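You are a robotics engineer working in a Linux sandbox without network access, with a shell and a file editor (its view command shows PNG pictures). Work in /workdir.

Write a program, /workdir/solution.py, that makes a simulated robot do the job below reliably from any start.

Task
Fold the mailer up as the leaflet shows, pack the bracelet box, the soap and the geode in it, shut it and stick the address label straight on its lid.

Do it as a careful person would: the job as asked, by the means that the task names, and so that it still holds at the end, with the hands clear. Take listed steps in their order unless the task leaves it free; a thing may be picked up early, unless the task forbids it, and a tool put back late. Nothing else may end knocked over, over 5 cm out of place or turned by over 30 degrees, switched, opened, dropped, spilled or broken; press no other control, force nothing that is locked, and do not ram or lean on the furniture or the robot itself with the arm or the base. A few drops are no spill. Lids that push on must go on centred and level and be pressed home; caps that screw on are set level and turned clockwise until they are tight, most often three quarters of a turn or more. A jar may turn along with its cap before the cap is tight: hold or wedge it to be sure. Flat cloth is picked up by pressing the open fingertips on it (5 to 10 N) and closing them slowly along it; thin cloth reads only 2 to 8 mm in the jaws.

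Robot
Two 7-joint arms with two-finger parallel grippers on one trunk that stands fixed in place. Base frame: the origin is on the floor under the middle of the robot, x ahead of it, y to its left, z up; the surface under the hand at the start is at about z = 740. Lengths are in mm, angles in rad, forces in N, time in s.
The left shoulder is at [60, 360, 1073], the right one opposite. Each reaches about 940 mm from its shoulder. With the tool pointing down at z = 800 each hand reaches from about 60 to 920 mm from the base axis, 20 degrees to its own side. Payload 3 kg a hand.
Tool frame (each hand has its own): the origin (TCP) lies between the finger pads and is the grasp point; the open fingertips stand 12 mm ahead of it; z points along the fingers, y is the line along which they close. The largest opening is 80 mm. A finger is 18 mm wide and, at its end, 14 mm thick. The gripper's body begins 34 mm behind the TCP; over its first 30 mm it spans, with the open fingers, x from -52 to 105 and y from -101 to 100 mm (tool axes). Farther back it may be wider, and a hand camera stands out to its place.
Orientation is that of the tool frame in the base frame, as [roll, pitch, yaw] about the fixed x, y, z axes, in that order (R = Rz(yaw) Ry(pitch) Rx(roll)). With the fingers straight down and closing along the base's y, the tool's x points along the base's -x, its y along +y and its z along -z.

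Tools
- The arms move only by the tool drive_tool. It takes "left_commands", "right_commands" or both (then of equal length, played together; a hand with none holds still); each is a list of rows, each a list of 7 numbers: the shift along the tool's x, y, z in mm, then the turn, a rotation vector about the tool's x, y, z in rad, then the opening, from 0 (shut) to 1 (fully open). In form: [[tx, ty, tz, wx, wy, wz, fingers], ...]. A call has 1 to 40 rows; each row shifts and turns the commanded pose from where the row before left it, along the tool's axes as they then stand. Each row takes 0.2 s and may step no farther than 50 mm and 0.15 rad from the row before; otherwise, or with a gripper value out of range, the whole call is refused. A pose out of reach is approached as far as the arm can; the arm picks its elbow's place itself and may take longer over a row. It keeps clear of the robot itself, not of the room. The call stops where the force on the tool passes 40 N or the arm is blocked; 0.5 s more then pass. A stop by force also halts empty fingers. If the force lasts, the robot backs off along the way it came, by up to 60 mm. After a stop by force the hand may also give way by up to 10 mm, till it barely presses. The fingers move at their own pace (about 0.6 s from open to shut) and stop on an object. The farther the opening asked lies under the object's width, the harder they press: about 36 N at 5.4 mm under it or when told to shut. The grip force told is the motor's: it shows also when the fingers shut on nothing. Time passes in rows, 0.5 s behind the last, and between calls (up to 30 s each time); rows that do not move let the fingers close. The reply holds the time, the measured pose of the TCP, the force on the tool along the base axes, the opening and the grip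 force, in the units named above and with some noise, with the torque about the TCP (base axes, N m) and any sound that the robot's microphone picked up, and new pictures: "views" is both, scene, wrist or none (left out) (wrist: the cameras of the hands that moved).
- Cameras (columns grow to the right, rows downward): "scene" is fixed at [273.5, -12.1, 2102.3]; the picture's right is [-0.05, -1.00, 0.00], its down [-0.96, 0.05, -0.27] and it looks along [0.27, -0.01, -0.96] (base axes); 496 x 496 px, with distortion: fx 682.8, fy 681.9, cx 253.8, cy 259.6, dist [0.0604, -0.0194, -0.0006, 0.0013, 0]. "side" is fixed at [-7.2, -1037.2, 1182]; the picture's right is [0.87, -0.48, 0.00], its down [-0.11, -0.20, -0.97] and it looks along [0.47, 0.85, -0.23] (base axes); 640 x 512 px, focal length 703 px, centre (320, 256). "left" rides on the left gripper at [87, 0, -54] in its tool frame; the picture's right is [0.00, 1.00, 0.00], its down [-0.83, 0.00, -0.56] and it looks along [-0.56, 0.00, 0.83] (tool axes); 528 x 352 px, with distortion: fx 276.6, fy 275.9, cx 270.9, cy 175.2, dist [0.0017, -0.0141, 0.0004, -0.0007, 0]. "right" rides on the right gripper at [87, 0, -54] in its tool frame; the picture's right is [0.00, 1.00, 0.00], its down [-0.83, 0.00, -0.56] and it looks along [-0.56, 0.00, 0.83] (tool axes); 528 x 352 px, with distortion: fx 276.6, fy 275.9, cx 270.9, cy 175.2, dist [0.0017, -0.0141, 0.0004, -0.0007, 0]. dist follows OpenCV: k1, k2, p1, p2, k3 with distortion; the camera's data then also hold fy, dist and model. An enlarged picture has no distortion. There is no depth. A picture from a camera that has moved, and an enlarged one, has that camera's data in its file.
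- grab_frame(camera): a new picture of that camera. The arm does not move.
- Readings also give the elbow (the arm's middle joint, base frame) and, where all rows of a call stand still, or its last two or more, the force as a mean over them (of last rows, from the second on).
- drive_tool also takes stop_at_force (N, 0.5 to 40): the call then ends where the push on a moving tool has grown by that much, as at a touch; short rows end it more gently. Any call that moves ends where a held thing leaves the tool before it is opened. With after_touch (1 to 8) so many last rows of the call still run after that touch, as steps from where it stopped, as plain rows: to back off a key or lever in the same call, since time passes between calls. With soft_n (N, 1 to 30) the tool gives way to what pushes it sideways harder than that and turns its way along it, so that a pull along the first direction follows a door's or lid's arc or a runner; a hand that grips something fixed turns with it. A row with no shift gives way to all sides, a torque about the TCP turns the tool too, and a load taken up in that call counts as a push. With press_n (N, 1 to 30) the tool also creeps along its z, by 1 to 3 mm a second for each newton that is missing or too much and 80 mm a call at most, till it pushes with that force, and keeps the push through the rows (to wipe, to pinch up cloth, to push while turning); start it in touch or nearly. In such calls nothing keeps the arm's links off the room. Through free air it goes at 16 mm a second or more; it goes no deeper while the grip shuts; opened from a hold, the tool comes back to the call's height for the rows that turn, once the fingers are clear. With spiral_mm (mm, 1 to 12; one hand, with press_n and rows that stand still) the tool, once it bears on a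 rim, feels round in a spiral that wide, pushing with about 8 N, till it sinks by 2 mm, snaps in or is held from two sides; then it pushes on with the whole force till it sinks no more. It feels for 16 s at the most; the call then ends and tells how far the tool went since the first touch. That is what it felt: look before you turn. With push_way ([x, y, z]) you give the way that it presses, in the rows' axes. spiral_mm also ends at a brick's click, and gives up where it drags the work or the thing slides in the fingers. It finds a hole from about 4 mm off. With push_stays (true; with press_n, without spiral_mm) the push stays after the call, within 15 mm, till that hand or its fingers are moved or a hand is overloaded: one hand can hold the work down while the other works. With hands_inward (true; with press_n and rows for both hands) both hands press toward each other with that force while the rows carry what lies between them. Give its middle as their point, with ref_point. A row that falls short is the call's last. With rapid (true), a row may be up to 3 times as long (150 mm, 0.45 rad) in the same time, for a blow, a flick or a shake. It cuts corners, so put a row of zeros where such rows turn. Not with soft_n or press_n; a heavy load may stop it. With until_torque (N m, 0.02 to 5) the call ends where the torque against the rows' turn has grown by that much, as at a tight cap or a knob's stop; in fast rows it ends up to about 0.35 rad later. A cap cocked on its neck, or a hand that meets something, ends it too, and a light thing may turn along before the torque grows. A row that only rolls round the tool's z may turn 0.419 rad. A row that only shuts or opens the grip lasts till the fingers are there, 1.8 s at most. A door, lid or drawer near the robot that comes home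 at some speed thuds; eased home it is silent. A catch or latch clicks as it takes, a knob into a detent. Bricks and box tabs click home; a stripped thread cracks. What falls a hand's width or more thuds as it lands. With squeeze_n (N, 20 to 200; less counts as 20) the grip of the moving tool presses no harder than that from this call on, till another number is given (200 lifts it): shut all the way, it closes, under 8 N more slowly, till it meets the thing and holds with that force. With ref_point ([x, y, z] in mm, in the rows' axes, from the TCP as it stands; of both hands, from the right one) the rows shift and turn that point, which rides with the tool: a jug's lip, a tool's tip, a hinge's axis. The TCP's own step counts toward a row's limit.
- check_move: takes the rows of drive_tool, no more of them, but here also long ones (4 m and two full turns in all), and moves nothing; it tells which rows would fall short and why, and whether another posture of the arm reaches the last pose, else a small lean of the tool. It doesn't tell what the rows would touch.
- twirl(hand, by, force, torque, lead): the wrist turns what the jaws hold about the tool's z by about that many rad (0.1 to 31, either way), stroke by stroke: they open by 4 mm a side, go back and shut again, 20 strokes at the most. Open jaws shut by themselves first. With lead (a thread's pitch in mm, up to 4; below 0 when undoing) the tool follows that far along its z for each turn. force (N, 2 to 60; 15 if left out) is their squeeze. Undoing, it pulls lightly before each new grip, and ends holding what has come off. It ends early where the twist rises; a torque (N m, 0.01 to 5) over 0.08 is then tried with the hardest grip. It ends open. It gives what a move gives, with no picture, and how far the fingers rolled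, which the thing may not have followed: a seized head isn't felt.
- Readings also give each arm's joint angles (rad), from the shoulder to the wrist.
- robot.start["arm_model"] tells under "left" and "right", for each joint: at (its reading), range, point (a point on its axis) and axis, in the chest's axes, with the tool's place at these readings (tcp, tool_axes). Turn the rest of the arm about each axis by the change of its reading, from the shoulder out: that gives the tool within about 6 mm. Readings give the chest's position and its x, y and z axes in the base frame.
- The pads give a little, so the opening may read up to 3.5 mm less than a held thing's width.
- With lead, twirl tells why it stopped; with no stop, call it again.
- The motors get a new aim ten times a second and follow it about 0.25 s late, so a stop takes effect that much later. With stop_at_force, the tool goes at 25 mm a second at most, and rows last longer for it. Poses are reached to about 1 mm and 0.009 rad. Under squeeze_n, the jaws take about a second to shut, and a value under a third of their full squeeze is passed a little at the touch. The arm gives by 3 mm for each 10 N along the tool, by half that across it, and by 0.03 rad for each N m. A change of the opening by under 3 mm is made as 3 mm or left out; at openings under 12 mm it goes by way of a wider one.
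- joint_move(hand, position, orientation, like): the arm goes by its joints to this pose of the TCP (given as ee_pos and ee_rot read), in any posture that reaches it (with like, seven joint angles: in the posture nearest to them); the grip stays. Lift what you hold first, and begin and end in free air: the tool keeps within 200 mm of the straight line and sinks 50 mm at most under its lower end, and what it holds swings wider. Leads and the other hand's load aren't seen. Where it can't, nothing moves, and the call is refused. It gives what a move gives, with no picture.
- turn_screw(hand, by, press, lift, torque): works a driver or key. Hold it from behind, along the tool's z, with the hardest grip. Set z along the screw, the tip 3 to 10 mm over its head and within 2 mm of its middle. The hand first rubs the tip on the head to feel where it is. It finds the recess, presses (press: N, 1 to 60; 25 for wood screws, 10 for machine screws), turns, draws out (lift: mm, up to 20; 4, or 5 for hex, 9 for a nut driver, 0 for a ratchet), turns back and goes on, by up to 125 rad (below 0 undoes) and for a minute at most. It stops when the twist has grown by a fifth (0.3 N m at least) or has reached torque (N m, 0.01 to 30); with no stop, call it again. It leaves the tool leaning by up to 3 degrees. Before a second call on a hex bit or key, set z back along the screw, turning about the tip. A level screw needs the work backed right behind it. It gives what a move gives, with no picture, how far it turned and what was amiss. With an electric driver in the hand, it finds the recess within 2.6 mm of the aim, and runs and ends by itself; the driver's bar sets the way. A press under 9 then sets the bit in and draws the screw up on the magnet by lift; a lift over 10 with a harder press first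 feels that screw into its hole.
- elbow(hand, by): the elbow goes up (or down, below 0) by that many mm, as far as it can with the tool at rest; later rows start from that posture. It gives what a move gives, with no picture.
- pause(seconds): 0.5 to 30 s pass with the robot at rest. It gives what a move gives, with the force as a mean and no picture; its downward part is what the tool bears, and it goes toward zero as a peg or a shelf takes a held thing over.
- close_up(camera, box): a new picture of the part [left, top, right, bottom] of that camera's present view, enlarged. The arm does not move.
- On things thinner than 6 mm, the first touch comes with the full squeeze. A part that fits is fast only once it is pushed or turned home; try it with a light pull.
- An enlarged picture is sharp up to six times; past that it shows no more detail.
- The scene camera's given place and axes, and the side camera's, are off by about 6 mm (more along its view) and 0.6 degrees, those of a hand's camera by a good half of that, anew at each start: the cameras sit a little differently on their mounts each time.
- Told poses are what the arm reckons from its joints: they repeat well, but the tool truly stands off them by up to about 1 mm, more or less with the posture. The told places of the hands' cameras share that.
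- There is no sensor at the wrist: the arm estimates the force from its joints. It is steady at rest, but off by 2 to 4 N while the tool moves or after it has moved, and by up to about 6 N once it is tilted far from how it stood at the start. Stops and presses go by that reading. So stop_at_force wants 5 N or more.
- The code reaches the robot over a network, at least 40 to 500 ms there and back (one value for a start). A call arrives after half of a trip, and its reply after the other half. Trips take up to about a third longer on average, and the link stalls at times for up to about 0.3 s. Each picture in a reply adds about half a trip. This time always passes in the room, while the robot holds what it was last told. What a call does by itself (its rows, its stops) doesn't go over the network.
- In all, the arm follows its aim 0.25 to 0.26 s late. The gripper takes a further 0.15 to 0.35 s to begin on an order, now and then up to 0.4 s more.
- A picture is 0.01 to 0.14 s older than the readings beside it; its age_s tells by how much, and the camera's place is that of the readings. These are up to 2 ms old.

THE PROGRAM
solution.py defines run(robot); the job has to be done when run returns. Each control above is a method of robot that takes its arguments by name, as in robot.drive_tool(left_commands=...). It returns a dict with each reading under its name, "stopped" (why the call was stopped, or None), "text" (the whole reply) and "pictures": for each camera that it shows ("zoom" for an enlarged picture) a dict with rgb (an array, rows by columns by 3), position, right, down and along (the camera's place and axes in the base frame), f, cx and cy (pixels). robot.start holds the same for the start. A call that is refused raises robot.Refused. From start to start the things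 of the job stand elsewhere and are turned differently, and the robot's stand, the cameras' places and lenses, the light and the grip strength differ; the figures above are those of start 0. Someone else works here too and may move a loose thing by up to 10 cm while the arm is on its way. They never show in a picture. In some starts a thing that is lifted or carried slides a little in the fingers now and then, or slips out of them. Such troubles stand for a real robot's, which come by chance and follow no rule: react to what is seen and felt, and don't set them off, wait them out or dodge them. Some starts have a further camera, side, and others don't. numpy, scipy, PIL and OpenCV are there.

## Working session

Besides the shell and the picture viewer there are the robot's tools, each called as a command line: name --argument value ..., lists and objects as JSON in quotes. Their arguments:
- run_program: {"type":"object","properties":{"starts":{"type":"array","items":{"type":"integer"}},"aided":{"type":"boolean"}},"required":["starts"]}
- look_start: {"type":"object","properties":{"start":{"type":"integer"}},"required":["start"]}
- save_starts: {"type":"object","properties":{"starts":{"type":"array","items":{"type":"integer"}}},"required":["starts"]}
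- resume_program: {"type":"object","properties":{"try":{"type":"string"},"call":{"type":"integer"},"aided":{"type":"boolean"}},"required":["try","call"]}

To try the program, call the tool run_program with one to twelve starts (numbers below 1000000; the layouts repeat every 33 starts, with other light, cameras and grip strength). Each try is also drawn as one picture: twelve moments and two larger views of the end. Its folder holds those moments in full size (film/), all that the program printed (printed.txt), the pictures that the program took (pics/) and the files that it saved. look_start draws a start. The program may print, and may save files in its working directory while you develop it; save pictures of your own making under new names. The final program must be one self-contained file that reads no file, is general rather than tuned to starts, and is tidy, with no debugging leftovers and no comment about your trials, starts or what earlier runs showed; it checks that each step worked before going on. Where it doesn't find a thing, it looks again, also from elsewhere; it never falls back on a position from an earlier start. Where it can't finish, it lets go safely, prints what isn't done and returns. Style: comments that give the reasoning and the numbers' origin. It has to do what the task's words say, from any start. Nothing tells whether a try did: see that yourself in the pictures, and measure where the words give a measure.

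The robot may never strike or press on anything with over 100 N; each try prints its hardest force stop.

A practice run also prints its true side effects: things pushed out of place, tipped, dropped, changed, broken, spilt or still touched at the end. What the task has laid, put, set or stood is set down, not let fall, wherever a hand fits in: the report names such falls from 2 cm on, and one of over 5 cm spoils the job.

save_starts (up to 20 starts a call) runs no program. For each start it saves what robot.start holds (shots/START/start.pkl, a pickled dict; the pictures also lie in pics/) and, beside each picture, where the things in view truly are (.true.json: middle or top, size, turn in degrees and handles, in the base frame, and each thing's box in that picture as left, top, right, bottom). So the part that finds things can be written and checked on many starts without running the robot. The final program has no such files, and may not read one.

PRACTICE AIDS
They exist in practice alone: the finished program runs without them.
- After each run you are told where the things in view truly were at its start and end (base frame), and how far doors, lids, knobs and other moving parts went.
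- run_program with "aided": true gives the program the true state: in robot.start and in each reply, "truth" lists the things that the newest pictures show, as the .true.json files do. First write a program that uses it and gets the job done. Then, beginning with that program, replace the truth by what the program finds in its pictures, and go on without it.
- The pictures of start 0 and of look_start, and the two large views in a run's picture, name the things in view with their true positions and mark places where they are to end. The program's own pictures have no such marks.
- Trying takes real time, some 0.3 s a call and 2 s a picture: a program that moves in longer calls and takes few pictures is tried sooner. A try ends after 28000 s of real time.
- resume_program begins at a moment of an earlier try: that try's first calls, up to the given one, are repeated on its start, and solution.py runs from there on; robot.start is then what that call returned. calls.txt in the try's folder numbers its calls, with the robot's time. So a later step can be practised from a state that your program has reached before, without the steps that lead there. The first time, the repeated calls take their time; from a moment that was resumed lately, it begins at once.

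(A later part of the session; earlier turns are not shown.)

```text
start 141: the program ran to its end; ended at 1276 s after 752 calls; force stops 0; side effects: none; picture: runs/123_start141/film.png
truly, at the start (base frame, mm): mailer middle [606.0, 107.0, 741.0], turned -63.0 degrees; bracelet box middle [515.0, 383.0, 749.0], turned -169.0 degrees; mailer inside top [610.0, 109.0, 743.0], turned -63.0 degrees; soap middle [705.0, 388.0, 749.0], turned -77.0 degrees; geode middle [608.0, 436.0, 749.0], turned -6.0 degrees; address label middle [578.0, -220.0, 815.0], turned -81.0 degrees; mailer right outer wall middle [662.0, -2.0, 741.0], turned to -0.0 degrees (shut 90.0, open 0.0); mailer right front ear middle [585.0, -31.0, 741.0], turned to -0.0 degrees (shut 90.0, open 0.0); mailer right wall top middle [677.0, -31.0, 741.0], turned to 0.0 degrees (shut 90.0, open 0.0); mailer right inner wall middle [691.0, -60.0, 741.0], turned to 0.0 degrees (shut 90.0, open 0.0); mailer right back ear middle [731.0, 43.0, 741.0], turned to 0.0 degrees (shut 90.0, open 0.0); mailer front wall middle [533.0, 69.0, 741.0], turned to 0.0 degrees (shut 90.0, open 0.0); label feeder middle [637.0, -211.0, 777.0], turned -81.0 degrees; mailer back wall middle [681.0, 145.0, 741.0], turned to -0.0 degrees (shut 90.0, open 0.0); mailer right lid wing middle [800.0, 90.0, 741.0], turned to 0.0 degrees (shut 90.0, open 0.0); mailer left inner wall middle [522.0, 273.0, 741.0], turned to 0.0 degrees (shut 90.0, open 0.0)
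truly, at the end (base frame, mm): mailer middle [533.0, 185.0, 741.0], turned -90.0 degrees; bracelet box middle [534.0, 228.0, 752.0], turned -90.0 degrees; mailer inside top [537.0, 185.0, 743.0], turned -90.0 degrees; soap middle [560.0, 162.0, 752.0], turned 179.0 degrees; geode middle [514.0, 159.0, 752.0], turned -8.0 degrees; address label middle [533.0, 173.0, 799.0], turned -89.0 degrees; mailer left wall top middle [532.0, 275.0, 799.0], turned to 93.5 degrees (shut 90.0, open 0.0); mailer right wall top middle [533.0, 95.0, 800.0], turned to 88.9 degrees (shut 90.0, open 0.0); mailer left front ear middle [502.0, 275.0, 769.0], turned to 89.5 degrees (shut 90.0, open 0.0); mailer left lid wing middle [533.0, 268.0, 776.0], turned to 88.9 degrees (shut 90.0, open 0.0); mailer right front ear middle [502.0, 95.0, 769.0], turned to 89.5 degrees (shut 90.0, open 0.0); mailer left outer wall middle [532.0, 279.0, 771.0], turned to 89.5 degrees (shut 90.0, open 0.0); mailer right lid wing middle [533.0, 103.0, 776.0], turned to 88.9 degrees (shut 90.0, open 0.0); mailer right outer wall middle [533.0, 92.0, 771.0], turned to 89.5 degrees (shut 90.0, open 0.0); mailer left inner wall middle [532.0, 272.0, 771.0], turned to 85.8 degrees (shut 90.0, open 0.0); mailer right inner wall middle [533.0, 99.0, 771.0], turned to 90.4 degrees (shut 90.0, open 0.0)
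truly, parts that move: mailer right outer wall turns from 90 (shut) to 0 (open) degrees: -0 at the start, -0.3 to 90.4 on the way, 89.5 at the end; mailer right front ear turns from 90 (shut) to 0 (open) degrees: -0 at the start, -5.1 to 142.8 on the way, 89.5 at the end; mailer right wall top turns from 90 (shut) to 0 (open) degrees: 0 at the start, -0.3 to 98.9 on the way, 88.9 at the end; mailer right inner wall turns from 90 (shut) to 0 (open) degrees: 0 at the start, 0 to 108.7 on the way, 90.4 at the end; mailer right back ear turns from 90 (shut) to 0 (open) degrees: 0 at the start, -0.2 to 139.5 on the way, 89.5 at the end; mailer front wall turns from 90 (shut) to 0 (open) degrees: 0 at the start, 0 to 137.2 on the way, 89.3 at the end; mailer back wall turns from 90 (shut) to 0 (open) degrees: -0 at the start, -0 to 134.3 on the way, 91.1 at the end; mailer right lid wing turns from 90 (shut) to 0 (open) degrees: 0 at the start, 0 to 149.3 on the way, 88.9 at the end
clear the ground: the thing slipped out of the fingers
Done: the mailer is folded, packed, shut and labelled.

start 144: the program ran to its end; ended at 1371 s after 746 calls; force stops 1, the hardest at 40 N; side effects: none; picture: runs/123_start144/film.png
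truly, at the start (base frame, mm): mailer middle [523.0, -6.0, 742.0], turned -117.0 degrees; bracelet box middle [411.0, 269.0, 749.0], turned -81.0 degrees; mailer inside top [526.0, -8.0, 743.0], turned -117.0 degrees; soap middle [521.0, 308.0, 749.0], turned -27.0 degrees; geode middle [655.0, 153.0, 752.0], turned -61.0 degrees; address label middle [597.0, -401.0, 815.0], turned -81.0 degrees; mailer right back ear middle [544.0, -144.0, 741.0], turned to 0.0 degrees (shut 90.0, open 0.0); mailer right lid wing middle [623.0, -173.0, 741.0], turned to 0.0 degrees (shut 90.0, open 0.0); mailer right outer wall middle [467.0, -115.0, 742.0], turned to -0.0 degrees (shut 90.0, open 0.0); mailer right wall top middle [453.0, -144.0, 742.0], turned to -0.0 degrees (shut 90.0, open 0.0); mailer back wall middle [597.0, -44.0, 741.0], turned to 0.0 degrees (shut 90.0, open 0.0); mailer right inner wall middle [438.0, -173.0, 742.0], turned to -0.0 degrees (shut 90.0, open 0.0); mailer lid middle [669.0, -80.0, 741.0], turned to -0.0 degrees (shut 90.0, open 0.0); mailer left inner wall middle [607.0, 160.0, 742.0], turned to 0.0 degrees (shut 90.0, open 0.0); mailer right front ear middle [398.0, -71.0, 742.0], turned to -0.0 degrees (shut 90.0, open 0.0); mailer tuck flap middle [739.0, -115.0, 742.0], turned to -0.0 degrees (shut 90.0, open 0.0)
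truly, at the end (base frame, mm): mailer middle [512.0, 36.0, 741.0], turned -92.0 degrees; bracelet box middle [512.0, 79.0, 752.0], turned -92.0 degrees; mailer inside top [516.0, 36.0, 743.0], turned -92.0 degrees; soap middle [536.0, 13.0, 752.0], turned 178.0 degrees; geode middle [489.0, 11.0, 752.0], turned 179.0 degrees; address label middle [512.0, 25.0, 799.0], turned -93.0 degrees; mailer right wall top middle [509.0, -54.0, 800.0], turned to 89.8 degrees (shut 90.0, open 0.0); mailer left wall top middle [515.0, 126.0, 799.0], turned to 92.9 degrees (shut 90.0, open 0.0); mailer left front ear middle [484.0, 127.0, 769.0], turned to 89.5 degrees (shut 90.0, open 0.0); mailer right lid wing middle [510.0, -46.0, 776.0], turned to 88.9 degrees (shut 90.0, open 0.0); mailer left lid wing middle [516.0, 118.0, 776.0], turned to 88.9 degrees (shut 90.0, open 0.0); mailer right front ear middle [478.0, -53.0, 769.0], turned to 89.5 degrees (shut 90.0, open 0.0); mailer right outer wall middle [508.0, -58.0, 771.0], turned to 89.5 degrees (shut 90.0, open 0.0); mailer left outer wall middle [515.0, 129.0, 771.0], turned to 89.5 degrees (shut 90.0, open 0.0); mailer right inner wall middle [509.0, -50.0, 771.0], turned to 89.5 degrees (shut 90.0, open 0.0); mailer left inner wall middle [515.0, 122.0, 771.0], turned to 86.4 degrees (shut 90.0, open 0.0)
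truly, parts that move: mailer right back ear turns from 90 (shut) to 0 (open) degrees: 0 at the start, -0.7 to 139.1 on the way, 89.5 at the end; mailer right lid wing turns from 90 (shut) to 0 (open) degrees: 0 at the start, 0 to 149.9 on the way, 88.9 at the end; mailer right outer wall turns from 90 (shut) to 0 (open) degrees: -0 at the start, -0 to 90.4 on the way, 89.5 at the end; mailer right wall top turns from 90 (shut) to 0 (open) degrees: -0 at the start, -0.4 to 98.1 on the way, 89.8 at the end; mailer back wall turns from 90 (shut) to 0 (open) degrees: 0 at the start, 0 to 134.6 on the way, 91.1 at the end; mailer right inner wall turns from 90 (shut) to 0 (open) degrees: -0 at the start, -0 to 107.9 on the way, 89.5 at the end; mailer lid turns from 90 (shut) to 0 (open) degrees: -0 at the start, -42.8 to 91.5 on the way, 91.4 at the end; mailer left inner wall turns from 90 (shut) to 0 (open) degrees: 0 at the start, 0 to 106.3 on the way, 86.4 at the end
Done: the mailer is folded, packed, shut and labelled.

start 147: the program ran to its end; ended at 1318 s after 789 calls; force stops 0; side effects: none; picture: runs/123_start147/film.png
truly, at the start (base frame, mm): mailer middle [482.0, 2.0, 741.0], turned -95.0 degrees; bracelet box middle [462.0, 344.0, 749.0], turned -49.0 degrees; mailer inside top [486.0, 2.0, 743.0], turned -95.0 degrees; soap middle [594.0, 325.0, 749.0], turned -165.0 degrees; geode middle [785.0, 190.0, 749.0], turned -77.0 degrees; address label middle [591.0, -388.0, 815.0], turned -59.0 degrees; mailer left inner wall middle [499.0, 188.0, 741.0], turned to 0.0 degrees (shut 90.0, open 0.0); mailer left wall top middle [496.0, 156.0, 741.0], turned to 0.0 degrees (shut 90.0, open 0.0); mailer right wall top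 middle [468.0, -152.0, 741.0], turned to 0.0 degrees (shut 90.0, open 0.0); mailer right inner wall middle [466.0, -184.0, 741.0], turned to 0.0 degrees (shut 90.0, open 0.0); mailer left outer wall middle [494.0, 124.0, 741.0], turned to -0.0 degrees (shut 90.0, open 0.0); mailer right outer wall middle [471.0, -120.0, 741.0], turned to -0.0 degrees (shut 90.0, open 0.0); mailer right back ear middle [553.0, -119.0, 741.0], turned to 0.0 degrees (shut 90.0, open 0.0); mailer left back ear middle [574.0, 108.0, 741.0], turned to 0.0 degrees (shut 90.0, open 0.0); mailer right front ear middle [391.0, -104.0, 741.0], turned to -0.0 degrees (shut 90.0, open 0.0); mailer left front ear middle [411.0, 123.0, 741.0], turned to -0.0 degrees (shut 90.0, open 0.0)
truly, at the end (base frame, mm): mailer middle [530.0, 43.0, 741.0], turned -90.0 degrees; bracelet box middle [532.0, 87.0, 752.0], turned -90.0 degrees; mailer inside top [534.0, 43.0, 743.0], turned -90.0 degrees; soap middle [560.0, 22.0, 752.0], turned -180.0 degrees; geode middle [512.0, 18.0, 752.0], turned -170.0 degrees; address label middle [531.0, 30.0, 799.0], turned -90.0 degrees; mailer left wall top middle [530.0, 133.0, 800.0], turned to 89.9 degrees (shut 90.0, open 0.0); mailer right wall top middle [531.0, -48.0, 799.0], turned to 91.4 degrees (shut 90.0, open 0.0); mailer left front ear middle [500.0, 133.0, 769.0], turned to 89.5 degrees (shut 90.0, open 0.0); mailer right front ear middle [500.0, -48.0, 769.0], turned to 89.5 degrees (shut 90.0, open 0.0); mailer left lid wing middle [531.0, 125.0, 776.0], turned to 88.9 degrees (shut 90.0, open 0.0); mailer right lid wing middle [531.0, -40.0, 776.0], turned to 88.9 degrees (shut 90.0, open 0.0); mailer left outer wall middle [530.0, 136.0, 771.0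], turned to 89.5 degrees (shut 90.0, open 0.0); mailer right outer wall middle [531.0, -51.0, 771.0], turned to 89.5 degrees (shut 90.0, open 0.0); mailer left inner wall middle [530.0, 129.0, 771.0], turned to 89.3 degrees (shut 90.0, open 0.0); mailer right inner wall middle [531.0, -44.0, 771.0], turned to 87.9 degrees (shut 90.0, open 0.0)
truly, parts that move: mailer left inner wall turns from 90 (shut) to 0 (open) degrees: 0 at the start, 0 to 105.3 on the way, 89.3 at the end; mailer left wall top turns from 90 (shut) to 0 (open) degrees: 0 at the start, -0.4 to 98.6 on the way, 89.9 at the end; mailer right wall top turns from 90 (shut) to 0 (open) degrees: 0 at the start, -0.4 to 99.2 on the way, 91.4 at the end; mailer right inner wall turns from 90 (shut) to 0 (open) degrees: 0 at the start, 0 to 110.5 on the way, 87.9 at the end; mailer left outer wall turns from 90 (shut) to 0 (open) degrees: -0 at the start, -0 to 90.4 on the way, 89.5 at the end; mailer right outer wall turns from 90 (shut) to 0 (open) degrees: -0 at the start, -1.3 to 90.4 on the way, 89.5 at the end; mailer right back ear turns from 90 (shut) to 0 (open) degrees: 0 at the start, 0 to 141.5 on the way, 89.5 at the end; mailer left back ear turns from 90 (shut) to 0 (open) degrees: 0 at the start, 0 to 138.5 on the way, 89.5 at the end
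clear the ground: the thing slipped out of the fingers
clear the ground: the thing slipped out of the fingers
Done: the mailer is folded, packed, shut and labelled.

start 150: the program ran to its end; ended at 1282 s after 733 calls; force stops 0; side effects: none; picture: runs/123_start150/film.png
truly, at the start (base frame, mm): mailer middle [635.0, 41.0, 742.0], turned -174.0 degrees; bracelet box middle [666.0, 255.0, 749.0], turned -143.0 degrees; mailer inside top [635.0, 37.0, 743.0], turned -174.0 degrees; soap middle [494.0, 209.0, 749.0], turned -116.0 degrees; geode middle [771.0, 269.0, 749.0], turned 66.0 degrees; address label middle [558.0, -315.0, 815.0], turned -90.0 degrees; label feeder middle [618.0, -315.0, 777.0], turned -90.0 degrees; mailer tuck flap middle [658.0, -200.0, 741.0], turned to 0.0 degrees (shut 90.0, open 0.0); mailer lid middle [651.0, -122.0, 742.0], turned to 0.0 degrees (shut 90.0, open 0.0); mailer right front ear middle [514.0, 112.0, 742.0], turned to -0.0 degrees (shut 90.0, open 0.0); mailer left lid wing middle [754.0, -113.0, 742.0], turned to -0.0 degrees (shut 90.0, open 0.0); mailer right lid wing middle [548.0, -133.0, 742.0], turned to -0.0 degrees (shut 90.0, open 0.0); mailer back wall middle [643.0, -42.0, 742.0], turned to -0.0 degrees (shut 90.0, open 0.0); mailer left back ear middle [756.0, -29.0, 742.0], turned to -0.0 degrees (shut 90.0, open 0.0); mailer front wall middle [627.0, 124.0, 742.0], turned to -0.0 degrees (shut 90.0, open 0.0); mailer right back ear middle [530.0, -51.0, 742.0], turned to -0.0 degrees (shut 90.0, open 0.0)
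truly, at the end (base frame, mm): mailer middle [539.0, 85.0, 741.0], turned -89.0 degrees; bracelet box middle [539.0, 130.0, 752.0], turned -89.0 degrees; mailer inside top [543.0, 85.0, 743.0], turned -89.0 degrees; soap middle [567.0, 64.0, 752.0], turned 179.0 degrees; geode middle [520.0, 58.0, 752.0], turned -12.0 degrees; address label middle [539.0, 73.0, 799.0], turned -89.0 degrees; mailer left wall top middle [538.0, 175.0, 799.0], turned to 93.6 degrees (shut 90.0, open 0.0); mailer right wall top middle [540.0, -5.0, 800.0], turned to 88.9 degrees (shut 90.0, open 0.0); mailer left front ear middle [508.0, 175.0, 769.0], turned to 89.5 degrees (shut 90.0, open 0.0); mailer left lid wing middle [539.0, 167.0, 776.0], turned to 88.9 degrees (shut 90.0, open 0.0); mailer left outer wall middle [538.0, 178.0, 771.0], turned to 89.5 degrees (shut 90.0, open 0.0); mailer right front ear middle [510.0, -6.0, 769.0], turned to 89.5 degrees (shut 90.0, open 0.0); mailer right lid wing middle [541.0, 3.0, 776.0], turned to 88.9 degrees (shut 90.0, open 0.0); mailer right outer wall middle [540.0, -9.0, 771.0], turned to 89.5 degrees (shut 90.0, open 0.0); mailer left inner wall middle [538.0, 171.0, 771.0], turned to 85.7 degrees (shut 90.0, open 0.0); mailer right inner wall middle [540.0, -1.0, 771.0], turned to 90.4 degrees (shut 90.0, open 0.0)
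truly, parts that move: mailer tuck flap turns from 90 (shut) to 0 (open) degrees: 0 at the start, 0 to 146 on the way, 88 at the end; mailer lid turns from 90 (shut) to 0 (open) degrees: 0 at the start, -44 to 91.5 on the way, 91.3 at the end; mailer right front ear turns from 90 (shut) to 0 (open) degrees: -0 at the start, -6 to 142.4 on the way, 89.5 at the end; mailer left lid wing turns from 90 (shut) to 0 (open) degrees: -0 at the start, -5.4 to 151.9 on the way, 88.9 at the end; mailer right lid wing turns from 90 (shut) to 0 (open) degrees: -0 at the start, -0 to 150.5 on the way, 88.9 at the end; mailer back wall turns from 90 (shut) to 0 (open) degrees: -0 at the start, -0 to 133.8 on the way, 91.1 at the end; mailer left back ear turns from 90 (shut) to 0 (open) degrees: -0 at the start, -0 to 141.5 on the way, 89.5 at the end; mailer front wall turns from 90 (shut) to 0 (open) degrees: -0 at the start, -0 to 137.7 on the way, 89.4 at the end
Done: the mailer is folded, packed, shut and labelled.

start 153: the program ran to its end; ended at 1244 s after 736 calls; force stops 0; side effects: none; picture: runs/123_start153/film.png
truly, at the start (base frame, mm): mailer middle [482.0, 166.0, 742.0], turned -110.0 degrees; bracelet box middle [579.0, 340.0, 752.0], turned 149.0 degrees; mailer inside top [486.0, 164.0, 743.0], turned -110.0 degrees; soap middle [522.0, 462.0, 749.0], turned 142.0 degrees; geode middle [723.0, 357.0, 749.0], turned 112.0 degrees; address label middle [481.0, -299.0, 815.0], turned -64.0 degrees; mailer right back ear middle [519.0, 31.0, 741.0], turned to 0.0 degrees (shut 90.0, open 0.0); mailer right lid wing middle [601.0, 12.0, 741.0], turned to 0.0 degrees (shut 90.0, open 0.0); mailer right wall top middle [428.0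, 20.0, 742.0], turned to 0.0 degrees (shut 90.0, open 0.0); mailer right inner wall middle [417.0, -9.0, 742.0], turned to 0.0 degrees (shut 90.0, open 0.0); mailer right outer wall middle [440.0, 51.0, 742.0], turned to -0.0 degrees (shut 90.0, open 0.0); mailer back wall middle [560.0, 137.0, 741.0], turned to 0.0 degrees (shut 90.0, open 0.0); mailer lid middle [636.0, 108.0, 741.0], turned to -0.0 degrees (shut 90.0, open 0.0); mailer right front ear middle [366.0, 87.0, 742.0], turned to -0.0 degrees (shut 90.0, open 0.0); mailer tuck flap middle [709.0, 81.0, 741.0], turned to -0.0 degrees (shut 90.0, open 0.0); label feeder middle [535.0, -273.0, 777.0], turned -64.0 degrees
truly, at the end (base frame, mm): mailer middle [554.0, 133.0, 741.0], turned -89.0 degrees; bracelet box middle [553.0, 179.0, 752.0], turned 92.0 degrees; mailer inside top [558.0, 133.0, 743.0], turned -89.0 degrees; soap middle [583.0, 113.0, 752.0], turned 1.0 degrees; geode middle [536.0, 109.0, 752.0], turned 21.0 degrees; address label middle [555.0, 122.0, 799.0], turned -88.0 degrees; mailer left wall top middle [552.0, 223.0, 799.0], turned to 90.9 degrees (shut 90.0, open 0.0); mailer right wall top middle [556.0, 43.0, 799.0], turned to 91.0 degrees (shut 90.0, open 0.0); mailer right front ear middle [526.0, 42.0, 769.0], turned to 89.5 degrees (shut 90.0, open 0.0); mailer left lid wing middle [553.0, 216.0, 776.0], turned to 88.9 degrees (shut 90.0, open 0.0); mailer left front ear middle [521.0, 223.0, 769.0], turned to 89.5 degrees (shut 90.0, open 0.0); mailer right lid wing middle [557.0, 51.0, 776.0], turned to 88.9 degrees (shut 90.0, open 0.0); mailer left outer wall middle [552.0, 227.0, 771.0], turned to 89.5 degrees (shut 90.0, open 0.0); mailer right outer wall middle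 [557.0, 40.0, 771.0], turned to 89.5 degrees (shut 90.0, open 0.0); mailer left inner wall middle [552.0, 220.0, 771.0], turned to 88.4 degrees (shut 90.0, open 0.0); mailer right inner wall middle [556.0, 47.0, 771.0], turned to 88.3 degrees (shut 90.0, open 0.0)
truly, parts that move: mailer right back ear turns from 90 (shut) to 0 (open) degrees: 0 at the start, 0 to 140.5 on the way, 89.5 at the end; mailer right lid wing turns from 90 (shut) to 0 (open) degrees: 0 at the start, 0 to 152.3 on the way, 88.9 at the end; mailer right wall top turns from 90 (shut) to 0 (open) degrees: 0 at the start, -0.3 to 99.4 on the way, 91 at the end; mailer right inner wall turns from 90 (shut) to 0 (open) degrees: 0 at the start, 0 to 108.9 on the way, 88.3 at the end; mailer right outer wall turns from 90 (shut) to 0 (open) degrees: -0 at the start, -0 to 90.4 on the way, 89.5 at the end; mailer back wall turns from 90 (shut) to 0 (open) degrees: 0 at the start, 0 to 131 on the way, 91.1 at the end; mailer lid turns from 90 (shut) to 0 (open) degrees: -0 at the start, -39.4 to 91.5 on the way, 91.4 at the end; mailer right front ear turns from 90 (shut) to 0 (open) degrees: -0 at the start, -8.2 to 140.6 on the way, 89.5 at the end
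Done: the mailer is folded, packed, shut and labelled.

start 156: the program ran to its end; ended at 1438 s after 701 calls; force stops 2, the hardest at 40 N; side effects: none; picture: runs/123_start156/film.png
truly, at the start (base frame, mm): mailer middle [588.0, 119.0, 742.0], turned -66.0 degrees; bracelet box middle [679.0, 480.0, 749.0], turned 14.0 degrees; mailer inside top [592.0, 121.0, 743.0], turned -66.0 degrees; soap middle [762.0, 380.0, 749.0], turned -180.0 degrees; geode middle [571.0, 449.0, 749.0], turned 125.0 degrees; address label middle [720.0, -297.0, 815.0], turned -74.0 degrees; mailer left inner wall middle [512.0, 290.0, 742.0], turned to -0.0 degrees (shut 90.0, open 0.0); mailer left wall top middle [525.0, 261.0, 742.0], turned to -0.0 degrees (shut 90.0, open 0.0); mailer left outer wall middle [538.0, 231.0, 742.0], turned to -0.0 degrees (shut 90.0, open 0.0); mailer left front ear middle [467.0, 190.0, 742.0], turned to -0.0 degrees (shut 90.0, open 0.0); mailer left back ear middle [617.0, 256.0, 742.0], turned to -0.0 degrees (shut 90.0, open 0.0); mailer left lid wing middle [697.0, 280.0, 742.0], turned to -0.0 degrees (shut 90.0, open 0.0); mailer front wall middle [513.0, 85.0, 742.0], turned to -0.0 degrees (shut 90.0, open 0.0); mailer back wall middle [664.0, 153.0, 742.0], turned to -0.0 degrees (shut 90.0, open 0.0); mailer right front ear middle [560.0, -18.0, 742.0], turned to -0.0 degrees (shut 90.0, open 0.0); candle cup middle [522.0, 656.0, 754.0], turned 90.0 degrees
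truly, at the end (base frame, mm): mailer middle [539.0, 33.0, 741.0], turned -89.0 degrees; bracelet box middle [538.0, 79.0, 752.0], turned 90.0 degrees; mailer inside top [543.0, 33.0, 743.0], turned -89.0 degrees; soap middle [568.0, 13.0, 752.0], turned -178.0 degrees; geode middle [522.0, 9.0, 752.0], turned -10.0 degrees; address label middle [540.0, 22.0, 799.0], turned -87.0 degrees; mailer left wall top middle [537.0, 123.0, 799.0], turned to 91.6 degrees (shut 90.0, open 0.0); mailer right wall top middle [541.0, -57.0, 800.0], turned to 89.1 degrees (shut 90.0, open 0.0); mailer left lid wing middle [538.0, 115.0, 776.0], turned to 88.9 degrees (shut 90.0, open 0.0); mailer left front ear middle [506.0, 122.0, 769.0], turned to 89.5 degrees (shut 90.0, open 0.0); mailer left outer wall middle [537.0, 127.0, 771.0], turned to 89.5 degrees (shut 90.0, open 0.0); mailer right front ear middle [511.0, -58.0, 769.0], turned to 89.5 degrees (shut 90.0, open 0.0); mailer right lid wing middle [542.0, -49.0, 776.0], turned to 88.9 degrees (shut 90.0, open 0.0); mailer right outer wall middle [541.0, -60.0, 771.0], turned to 89.5 degrees (shut 90.0, open 0.0); mailer left inner wall middle [537.0, 119.0, 771.0], turned to 87.7 degrees (shut 90.0, open 0.0); mailer right inner wall middle [541.0, -53.0, 771.0], turned to 90.2 degrees (shut 90.0, open 0.0)
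truly, parts that move: mailer left inner wall turns from 90 (shut) to 0 (open) degrees: -0 at the start, -0 to 106.8 on the way, 87.7 at the end; mailer left wall top turns from 90 (shut) to 0 (open) degrees: -0 at the start, -0.4 to 98.4 on the way, 91.6 at the end; mailer left outer wall turns from 90 (shut) to 0 (open) degrees: -0 at the start, -0.2 to 90.4 on the way, 89.5 at the end; mailer left front ear turns from 90 (shut) to 0 (open) degrees: -0 at the start, -4.8 to 142.1 on the way, 89.5 at the end; mailer left back ear turns from 90 (shut) to 0 (open) degrees: -0 at the start, -0 to 139.7 on the way, 89.5 at the end; mailer left lid wing turns from 90 (shut) to 0 (open) degrees: -0 at the start, -5.4 to 150.2 on the way, 88.9 at the end; mailer front wall turns from 90 (shut) to 0 (open) degrees: -0 at the start, -0 to 137.1 on the way, 89.4 at the end; mailer back wall turns from 90 (shut) to 0 (open) degrees: -0 at the start, -0 to 132.8 on the way, 91.1 at the end
Done: the mailer is folded, packed, shut and labelled.

start 159: the program ran to its end; ended at 1291 s after 755 calls; force stops 0; side effects: none; picture: runs/123_start159/film.png
truly, at the start (base frame, mm): mailer middle [563.0, 4.0, 741.0], turned -87.0 degrees; bracelet box middle [471.0, 181.0, 752.0], turned 168.0 degrees; mailer inside top [567.0, 4.0, 743.0], turned -87.0 degrees; soap middle [674.0, 203.0, 749.0], turned -29.0 degrees; geode middle [509.0, 335.0, 749.0], turned 86.0 degrees; address label middle [618.0, -333.0, 815.0], turned -104.0 degrees; mailer left inner wall middle [553.0, 190.0, 741.0], turned to 0.0 degrees (shut 90.0, open 0.0); mailer left wall top middle [555.0, 158.0, 741.0], turned to -0.0 degrees (shut 90.0, open 0.0); red candle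 middle [569.0, 504.0, 774.0], turned -90.0 degrees; mailer left outer wall middle [557.0, 126.0, 741.0], turned to -0.0 degrees (shut 90.0, open 0.0); mailer left back ear middle [639.0, 121.0, 741.0], turned to 0.0 degrees (shut 90.0, open 0.0); mailer left lid wing middle [722.0, 115.0, 741.0], turned to 0.0 degrees (shut 90.0, open 0.0); mailer right wall top middle [570.0, -151.0, 741.0], turned to 0.0 degrees (shut 90.0, open 0.0); mailer right inner wall middle [572.0, -183.0, 741.0], turned to 0.0 degrees (shut 90.0, open 0.0); mailer right outer wall middle [569.0, -119.0, 741.0], turned to 0.0 degrees (shut 90.0, open 0.0); mailer left front ear middle [475.0, 113.0, 741.0], turned to -0.0 degrees (shut 90.0, open 0.0)
truly, at the end (base frame, mm): mailer middle [633.0, 41.0, 741.0], turned -89.0 degrees; bracelet box middle [632.0, 86.0, 752.0], turned 91.0 degrees; mailer inside top [637.0, 41.0, 743.0], turned -89.0 degrees; soap middle [660.0, 21.0, 752.0], turned -180.0 degrees; geode middle [614.0, 15.0, 752.0], turned -8.0 degrees; address label middle [633.0, 30.0, 799.0], turned -89.0 degrees; mailer left wall top middle [632.0, 132.0, 800.0], turned to 90.3 degrees (shut 90.0, open 0.0); mailer right wall top middle [634.0, -49.0, 799.0], turned to 92.4 degrees (shut 90.0, open 0.0); mailer left lid wing middle [633.0, 124.0, 776.0], turned to 88.9 degrees (shut 90.0, open 0.0); mailer left front ear middle [601.0, 131.0, 769.0], turned to 89.5 degrees (shut 90.0, open 0.0); mailer right front ear middle [604.0, -49.0, 769.0], turned to 89.5 degrees (shut 90.0, open 0.0); mailer right lid wing middle [635.0, -41.0, 776.0], turned to 88.9 degrees (shut 90.0, open 0.0); mailer left outer wall middle [632.0, 135.0, 771.0], turned to 89.5 degrees (shut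 90.0, open 0.0); mailer right outer wall middle [635.0, -52.0, 771.0], turned to 89.5 degrees (shut 90.0, open 0.0); mailer left inner wall middle [632.0, 128.0, 771.0], turned to 89.0 degrees (shut 90.0, open 0.0); mailer right inner wall middle [634.0, -45.0, 771.0], turned to 86.9 degrees (shut 90.0, open 0.0)
truly, parts that move: mailer left inner wall turns from 90 (shut) to 0 (open) degrees: 0 at the start, 0 to 105.7 on the way, 89 at the end; mailer left wall top turns from 90 (shut) to 0 (open) degrees: -0 at the start, -0.4 to 98.2 on the way, 90.3 at the end; mailer left outer wall turns from 90 (shut) to 0 (open) degrees: -0 at the start, -0 to 90.4 on the way, 89.5 at the end; mailer left back ear turns from 90 (shut) to 0 (open) degrees: 0 at the start, 0 to 139.3 on the way, 89.5 at the end; mailer left lid wing turns from 90 (shut) to 0 (open) degrees: 0 at the start, -5.3 to 150.6 on the way, 88.9 at the end; mailer right wall top turns from 90 (shut) to 0 (open) degrees: 0 at the start, -0.3 to 99.2 on the way, 92.4 at the end; mailer right inner wall turns from 90 (shut) to 0 (open) degrees: 0 at the start, 0 to 110.3 on the way, 86.9 at the end; mailer right outer wall turns from 90 (shut) to 0 (open) degrees: 0 at the start, 0 to 90.4 on the way, 89.5 at the end
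Done: the mailer is folded, packed, shut and labelled.

start 162: the program ran to its end; ended at 1512 s after 776 calls; force stops 0; side effects: none; picture: runs/123_start162/film.png
truly, at the start (base frame, mm): mailer middle [520.0, 41.0, 742.0], turned -114.0 degrees; bracelet box middle [724.0, 341.0, 749.0], turned -77.0 degrees; mailer inside top [524.0, 39.0, 743.0], turned -114.0 degrees; soap middle [751.0, 158.0, 749.0], turned 3.0 degrees; geode middle [515.0, 245.0, 749.0], turned 57.0 degrees; address label middle [482.0, -390.0, 815.0], turned -64.0 degrees; mailer right lid wing middle [628.0, -121.0, 742.0], turned to -0.0 degrees (shut 90.0, open 0.0); label feeder middle [536.0, -364.0, 777.0], turned -64.0 degrees; mailer right back ear middle [548.0, -96.0, 742.0], turned to -0.0 degrees (shut 90.0, open 0.0); red candle middle [569.0, 554.0, 774.0], turned -90.0 degrees; mailer right inner wall middle [443.0, -129.0, 742.0], turned to -0.0 degrees (shut 90.0, open 0.0); mailer left inner wall middle [597.0, 211.0, 742.0], turned to -0.0 degrees (shut 90.0, open 0.0); mailer right wall top middle [457.0, -100.0, 742.0], turned to -0.0 degrees (shut 90.0, open 0.0); candle cup middle [472.0, 556.0, 754.0], turned 90.0 degrees; mailer lid middle [670.0, -26.0, 742.0], turned to 0.0 degrees (shut 90.0, open 0.0); mailer right outer wall middle [470.0, -71.0, 742.0], turned to -0.0 degrees (shut 90.0, open 0.0)
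truly, at the end (base frame, mm): mailer middle [533.0, 38.0, 741.0], turned -90.0 degrees; bracelet box middle [532.0, 89.0, 752.0], turned -92.0 degrees; mailer inside top [537.0, 38.0, 743.0], turned -90.0 degrees; soap middle [561.0, 16.0, 752.0], turned -1.0 degrees; geode middle [515.0, 14.0, 752.0], turned -5.0 degrees; address label middle [534.0, 26.0, 799.0], turned -90.0 degrees; mailer left wall top middle [533.0, 128.0, 799.0], turned to 91.2 degrees (shut 90.0, open 0.0); mailer right wall top middle [533.0, -53.0, 800.0], turned to 90.3 degrees (shut 90.0, open 0.0); mailer left front ear middle [503.0, 128.0, 769.0], turned to 89.5 degrees (shut 90.0, open 0.0); mailer right front ear middle [502.0, -52.0, 769.0], turned to 89.5 degrees (shut 90.0, open 0.0); mailer left lid wing middle [534.0, 120.0, 776.0], turned to 88.9 degrees (shut 90.0, open 0.0); mailer right lid wing middle [534.0, -45.0, 776.0], turned to 89.5 degrees (shut 90.0, open 0.0); mailer left outer wall middle [533.0, 131.0, 771.0], turned to 89.5 degrees (shut 90.0, open 0.0); mailer right outer wall middle [533.0, -56.0, 771.0], turned to 89.5 degrees (shut 90.0, open 0.0); mailer left inner wall middle [533.0, 124.0, 771.0], turned to 88.1 degrees (shut 90.0, open 0.0); mailer right inner wall middle [533.0, -49.0, 771.0], turned to 89.0 degrees (shut 90.0, open 0.0)
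truly, parts that move: mailer right lid wing turns from 90 (shut) to 0 (open) degrees: -0 at the start, -0 to 152.8 on the way, 89.5 at the end; mailer right back ear turns from 90 (shut) to 0 (open) degrees: -0 at the start, -0 to 141.6 on the way, 89.5 at the end; mailer right inner wall turns from 90 (shut) to 0 (open) degrees: -0 at the start, -0 to 106 on the way, 89 at the end; mailer left inner wall turns from 90 (shut) to 0 (open) degrees: -0 at the start, -0 to 106.8 on the way, 88.1 at the end; mailer right wall top turns from 90 (shut) to 0 (open) degrees: -0 at the start, -0.3 to 98.7 on the way, 90.3 at the end; mailer lid turns from 90 (shut) to 0 (open) degrees: 0 at the start, -42.9 to 91.5 on the way, 91.3 at the end; mailer right outer wall turns from 90 (shut) to 0 (open) degrees: -0 at the start, -0 to 90.4 on the way, 89.5 at the end; mailer left front ear turns from 90 (shut) to 0 (open) degrees: -0 at the start, -6.8 to 141.6 on the way, 89.5 at the end
pack the soap: the thing slipped out of the fingers
Done: the mailer is folded, packed, shut and labelled.

start 164: the program ran to its end; ended at 1258 s after 768 calls; force stops 0; side effects: none; picture: runs/123_start164/film.png
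truly, at the start (base frame, mm): mailer middle [476.0, -4.0, 741.0], turned -91.0 degrees; bracelet box middle [465.0, 376.0, 749.0], turned -63.0 degrees; mailer inside top [480.0, -4.0, 743.0], turned -91.0 degrees; soap middle [682.0, 353.0, 749.0], turned 6.0 degrees; geode middle [646.0, 265.0, 749.0], turned -105.0 degrees; address label middle [564.0, -379.0, 815.0], turned -65.0 degrees; mailer left inner wall middle [480.0, 183.0, 741.0], turned to 0.0 degrees (shut 90.0, open 0.0); mailer left wall top middle [479.0, 151.0, 741.0], turned to 0.0 degrees (shut 90.0, open 0.0); label feeder middle [619.0, -354.0, 777.0], turned -65.0 degrees; mailer right lid wing middle [638.0, -111.0, 741.0], turned to 0.0 degrees (shut 90.0, open 0.0); mailer right back ear middle [555.0, -119.0, 741.0], turned to 0.0 degrees (shut 90.0, open 0.0); mailer left outer wall middle [479.0, 119.0, 741.0], turned to -0.0 degrees (shut 90.0, open 0.0); mailer right inner wall middle [471.0, -191.0, 741.0], turned to 0.0 degrees (shut 90.0, open 0.0); mailer left front ear middle [397.0, 112.0, 741.0], turned to -0.0 degrees (shut 90.0, open 0.0); mailer right wall top middle [472.0, -159.0, 741.0], turned to 0.0 degrees (shut 90.0, open 0.0); mailer right outer wall middle [473.0, -126.0, 741.0], turned to -0.0 degrees (shut 90.0, open 0.0)
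truly, at the end (base frame, mm): mailer middle [529.0, 51.0, 741.0], turned -90.0 degrees; bracelet box middle [528.0, 94.0, 752.0], turned -90.0 degrees; mailer inside top [533.0, 51.0, 743.0], turned -90.0 degrees; soap middle [558.0, 31.0, 752.0], turned 0.0 degrees; geode middle [512.0, 29.0, 752.0], turned 168.0 degrees; address label middle [529.0, 38.0, 799.0], turned -89.0 degrees; mailer right wall top middle [528.0, -39.0, 800.0], turned to 89.5 degrees (shut 90.0, open 0.0); mailer left wall top middle [529.0, 141.0, 800.0], turned to 90.0 degrees (shut 90.0, open 0.0); mailer right front ear middle [498.0, -39.0, 769.0], turned to 89.5 degrees (shut 90.0, open 0.0); mailer right lid wing middle [529.0, -31.0, 776.0], turned to 88.9 degrees (shut 90.0, open 0.0); mailer left front ear middle [498.0, 141.0, 769.0], turned to 89.5 degrees (shut 90.0, open 0.0); mailer left lid wing middle [530.0, 133.0, 776.0], turned to 88.9 degrees (shut 90.0, open 0.0); mailer right outer wall middle [528.0, -43.0, 771.0], turned to 89.5 degrees (shut 90.0, open 0.0); mailer left outer wall middle [529.0, 144.0, 771.0], turned to 89.5 degrees (shut 90.0, open 0.0); mailer right inner wall middle [528.0, -35.0, 771.0], turned to 89.8 degrees (shut 90.0, open 0.0); mailer left inner wall middle [529.0, 137.0, 771.0], turned to 89.3 degrees (shut 90.0, open 0.0)
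truly, parts that move: mailer left inner wall turns from 90 (shut) to 0 (open) degrees: 0 at the start, 0 to 106.1 on the way, 89.3 at the end; mailer left wall top turns from 90 (shut) to 0 (open) degrees: 0 at the start, -0.4 to 98.2 on the way, 90 at the end; mailer right lid wing turns from 90 (shut) to 0 (open) degrees: 0 at the start, 0 to 149.4 on the way, 88.9 at the end; mailer right back ear turns from 90 (shut) to 0 (open) degrees: 0 at the start, 0 to 139.4 on the way, 89.5 at the end; mailer left outer wall turns from 90 (shut) to 0 (open) degrees: -0 at the start, -0.4 to 90.4 on the way, 89.5 at the end; mailer right inner wall turns from 90 (shut) to 0 (open) degrees: 0 at the start, 0 to 106.4 on the way, 89.8 at the end; mailer left front ear turns from 90 (shut) to 0 (open) degrees: -0 at the start, -9.4 to 142.4 on the way, 89.5 at the end; mailer right wall top turns from 90 (shut) to 0 (open) degrees: 0 at the start, -0.4 to 99.1 on the way, 89.5 at the end
pack the bracelet box: the thing slipped out of the fingers
Done: the mailer is folded, packed, shut and labelled.
```

View /workdir/runs/123_start147/film.png

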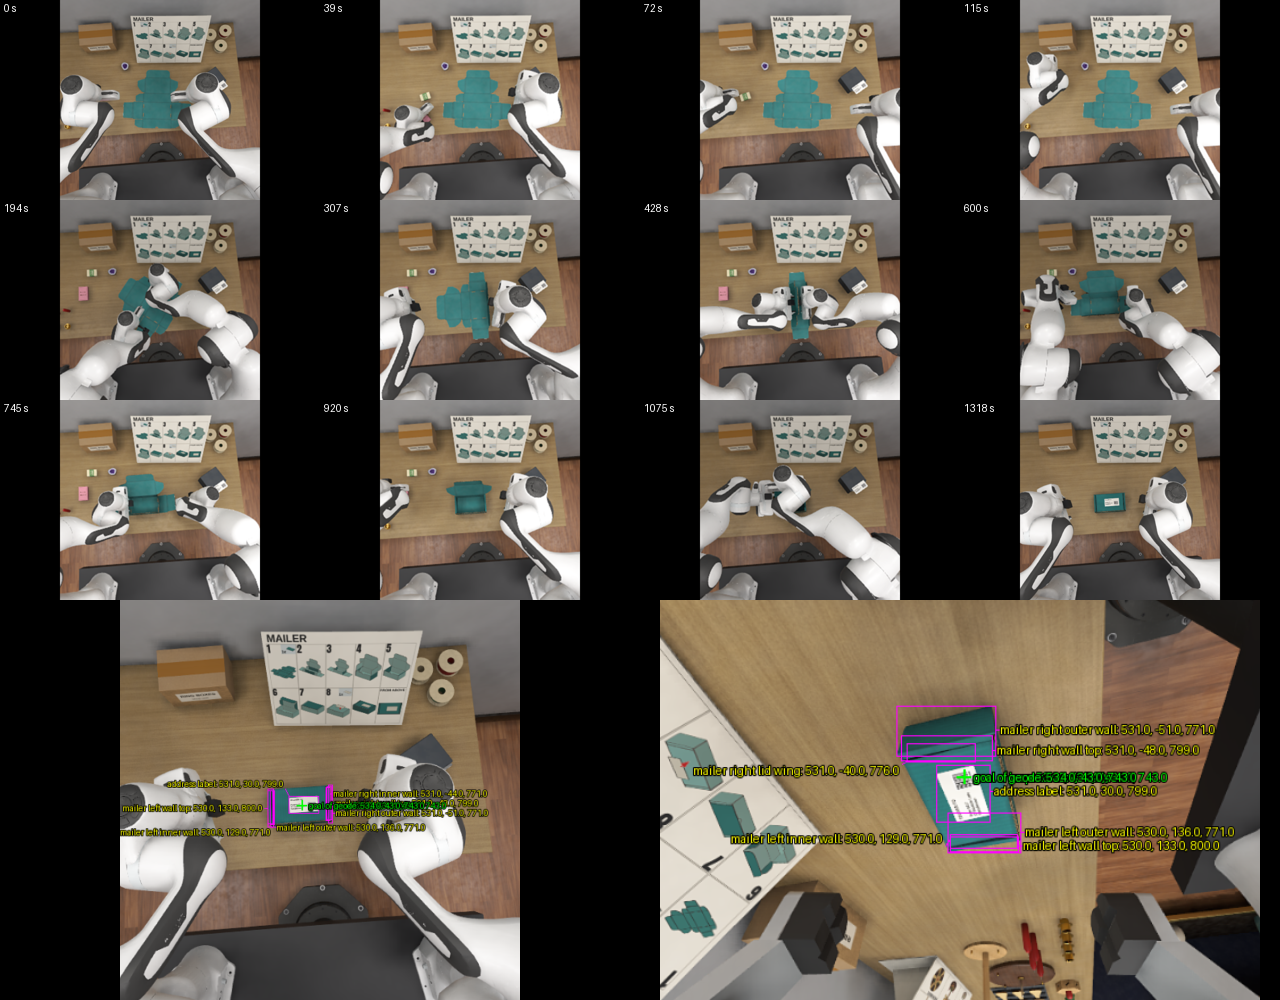

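```bash
cd /workdir && ls runs/123_start147 runs/123_start147/film && cat runs/123_start147/printed.txt && cat dev/mont.py
```

```text
runs/123_start147:
calls.txt
film
film.png
pics
printed.txt
solution.py

runs/123_start147/film:
00_0s.png
01_39s.png
02_72s.png
03_115s.png
04_194s.png
05_307s.png
06_428s.png
07_600s.png
08_745s.png
09_920s.png
10_1075s.png
11_1318s.png
clear the ground: the thing slipped out of the fingers
clear the ground: the thing slipped out of the fingers
Done: the mailer is folded, packed, shut and labelled.
import sys
from PIL import Image
# usage: mont.py out cols scale files...
out,cols,sc=sys.argv[1],int(sys.argv[2]),float(sys.argv[3])
ims=[Image.open(f).convert('RGB') for f in sys.argv[4:]]
ims=[i.resize((int(i.width*sc),int(i.height*sc)),Image.LANCZOS) for i in ims]
w=max(i.width for i in ims); h=max(i.height for i in ims)
W=Image.new('RGB',(w*cols,h*((len(ims)+cols-1)//cols)))
for k,im in enumerate(ims): W.paste(im,((k%cols)*w,(k//cols)*h))
W.save(out)
```

```bash
cd /workdir && ls runs/123_start132/pics | tail -8; files=""; for s in 132 135 138 141 144 147 150 153 156 159 162 164; do f=$(ls runs/123_start$s/pics/*zoom*.png | tail -1); files="$files $f"; done; echo $files; python3 - $files <<'EOF'
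import sys
from PIL import Image
ims=[]
for f in sys.argv[1:]:
    im=Image.open(f).convert('RGB'); w,h=im.size
    ims.append(im.crop((int(w*.25),int(h*.3),int(w*.75),int(h*.7))).resize((360,288),Image.LANCZOS))
W=Image.new('RGB',(360*4,288*3))
for k,im in enumerate(ims): W.paste(im,((k%4)*360,(k//4)*288))
W.save('/tmp/ends123.png')
EOF
```

```text
840_right.json
840_right.png
844_zoom.json
844_zoom.png
845_left.json
845_left.png
846_right.json
846_right.png
runs/123_start132/pics/844_zoom.png runs/123_start135/pics/766_zoom.png runs/123_start138/pics/779_zoom.png runs/123_start141/pics/808_zoom.png runs/123_start144/pics/803_zoom.png runs/123_start147/pics/847_zoom.png runs/123_start150/pics/789_zoom.png runs/123_start153/pics/790_zoom.png runs/123_start156/pics/759_zoom.png runs/123_start159/pics/813_zoom.png runs/123_start162/pics/835_zoom.png runs/123_start164/pics/825_zoom.png
```

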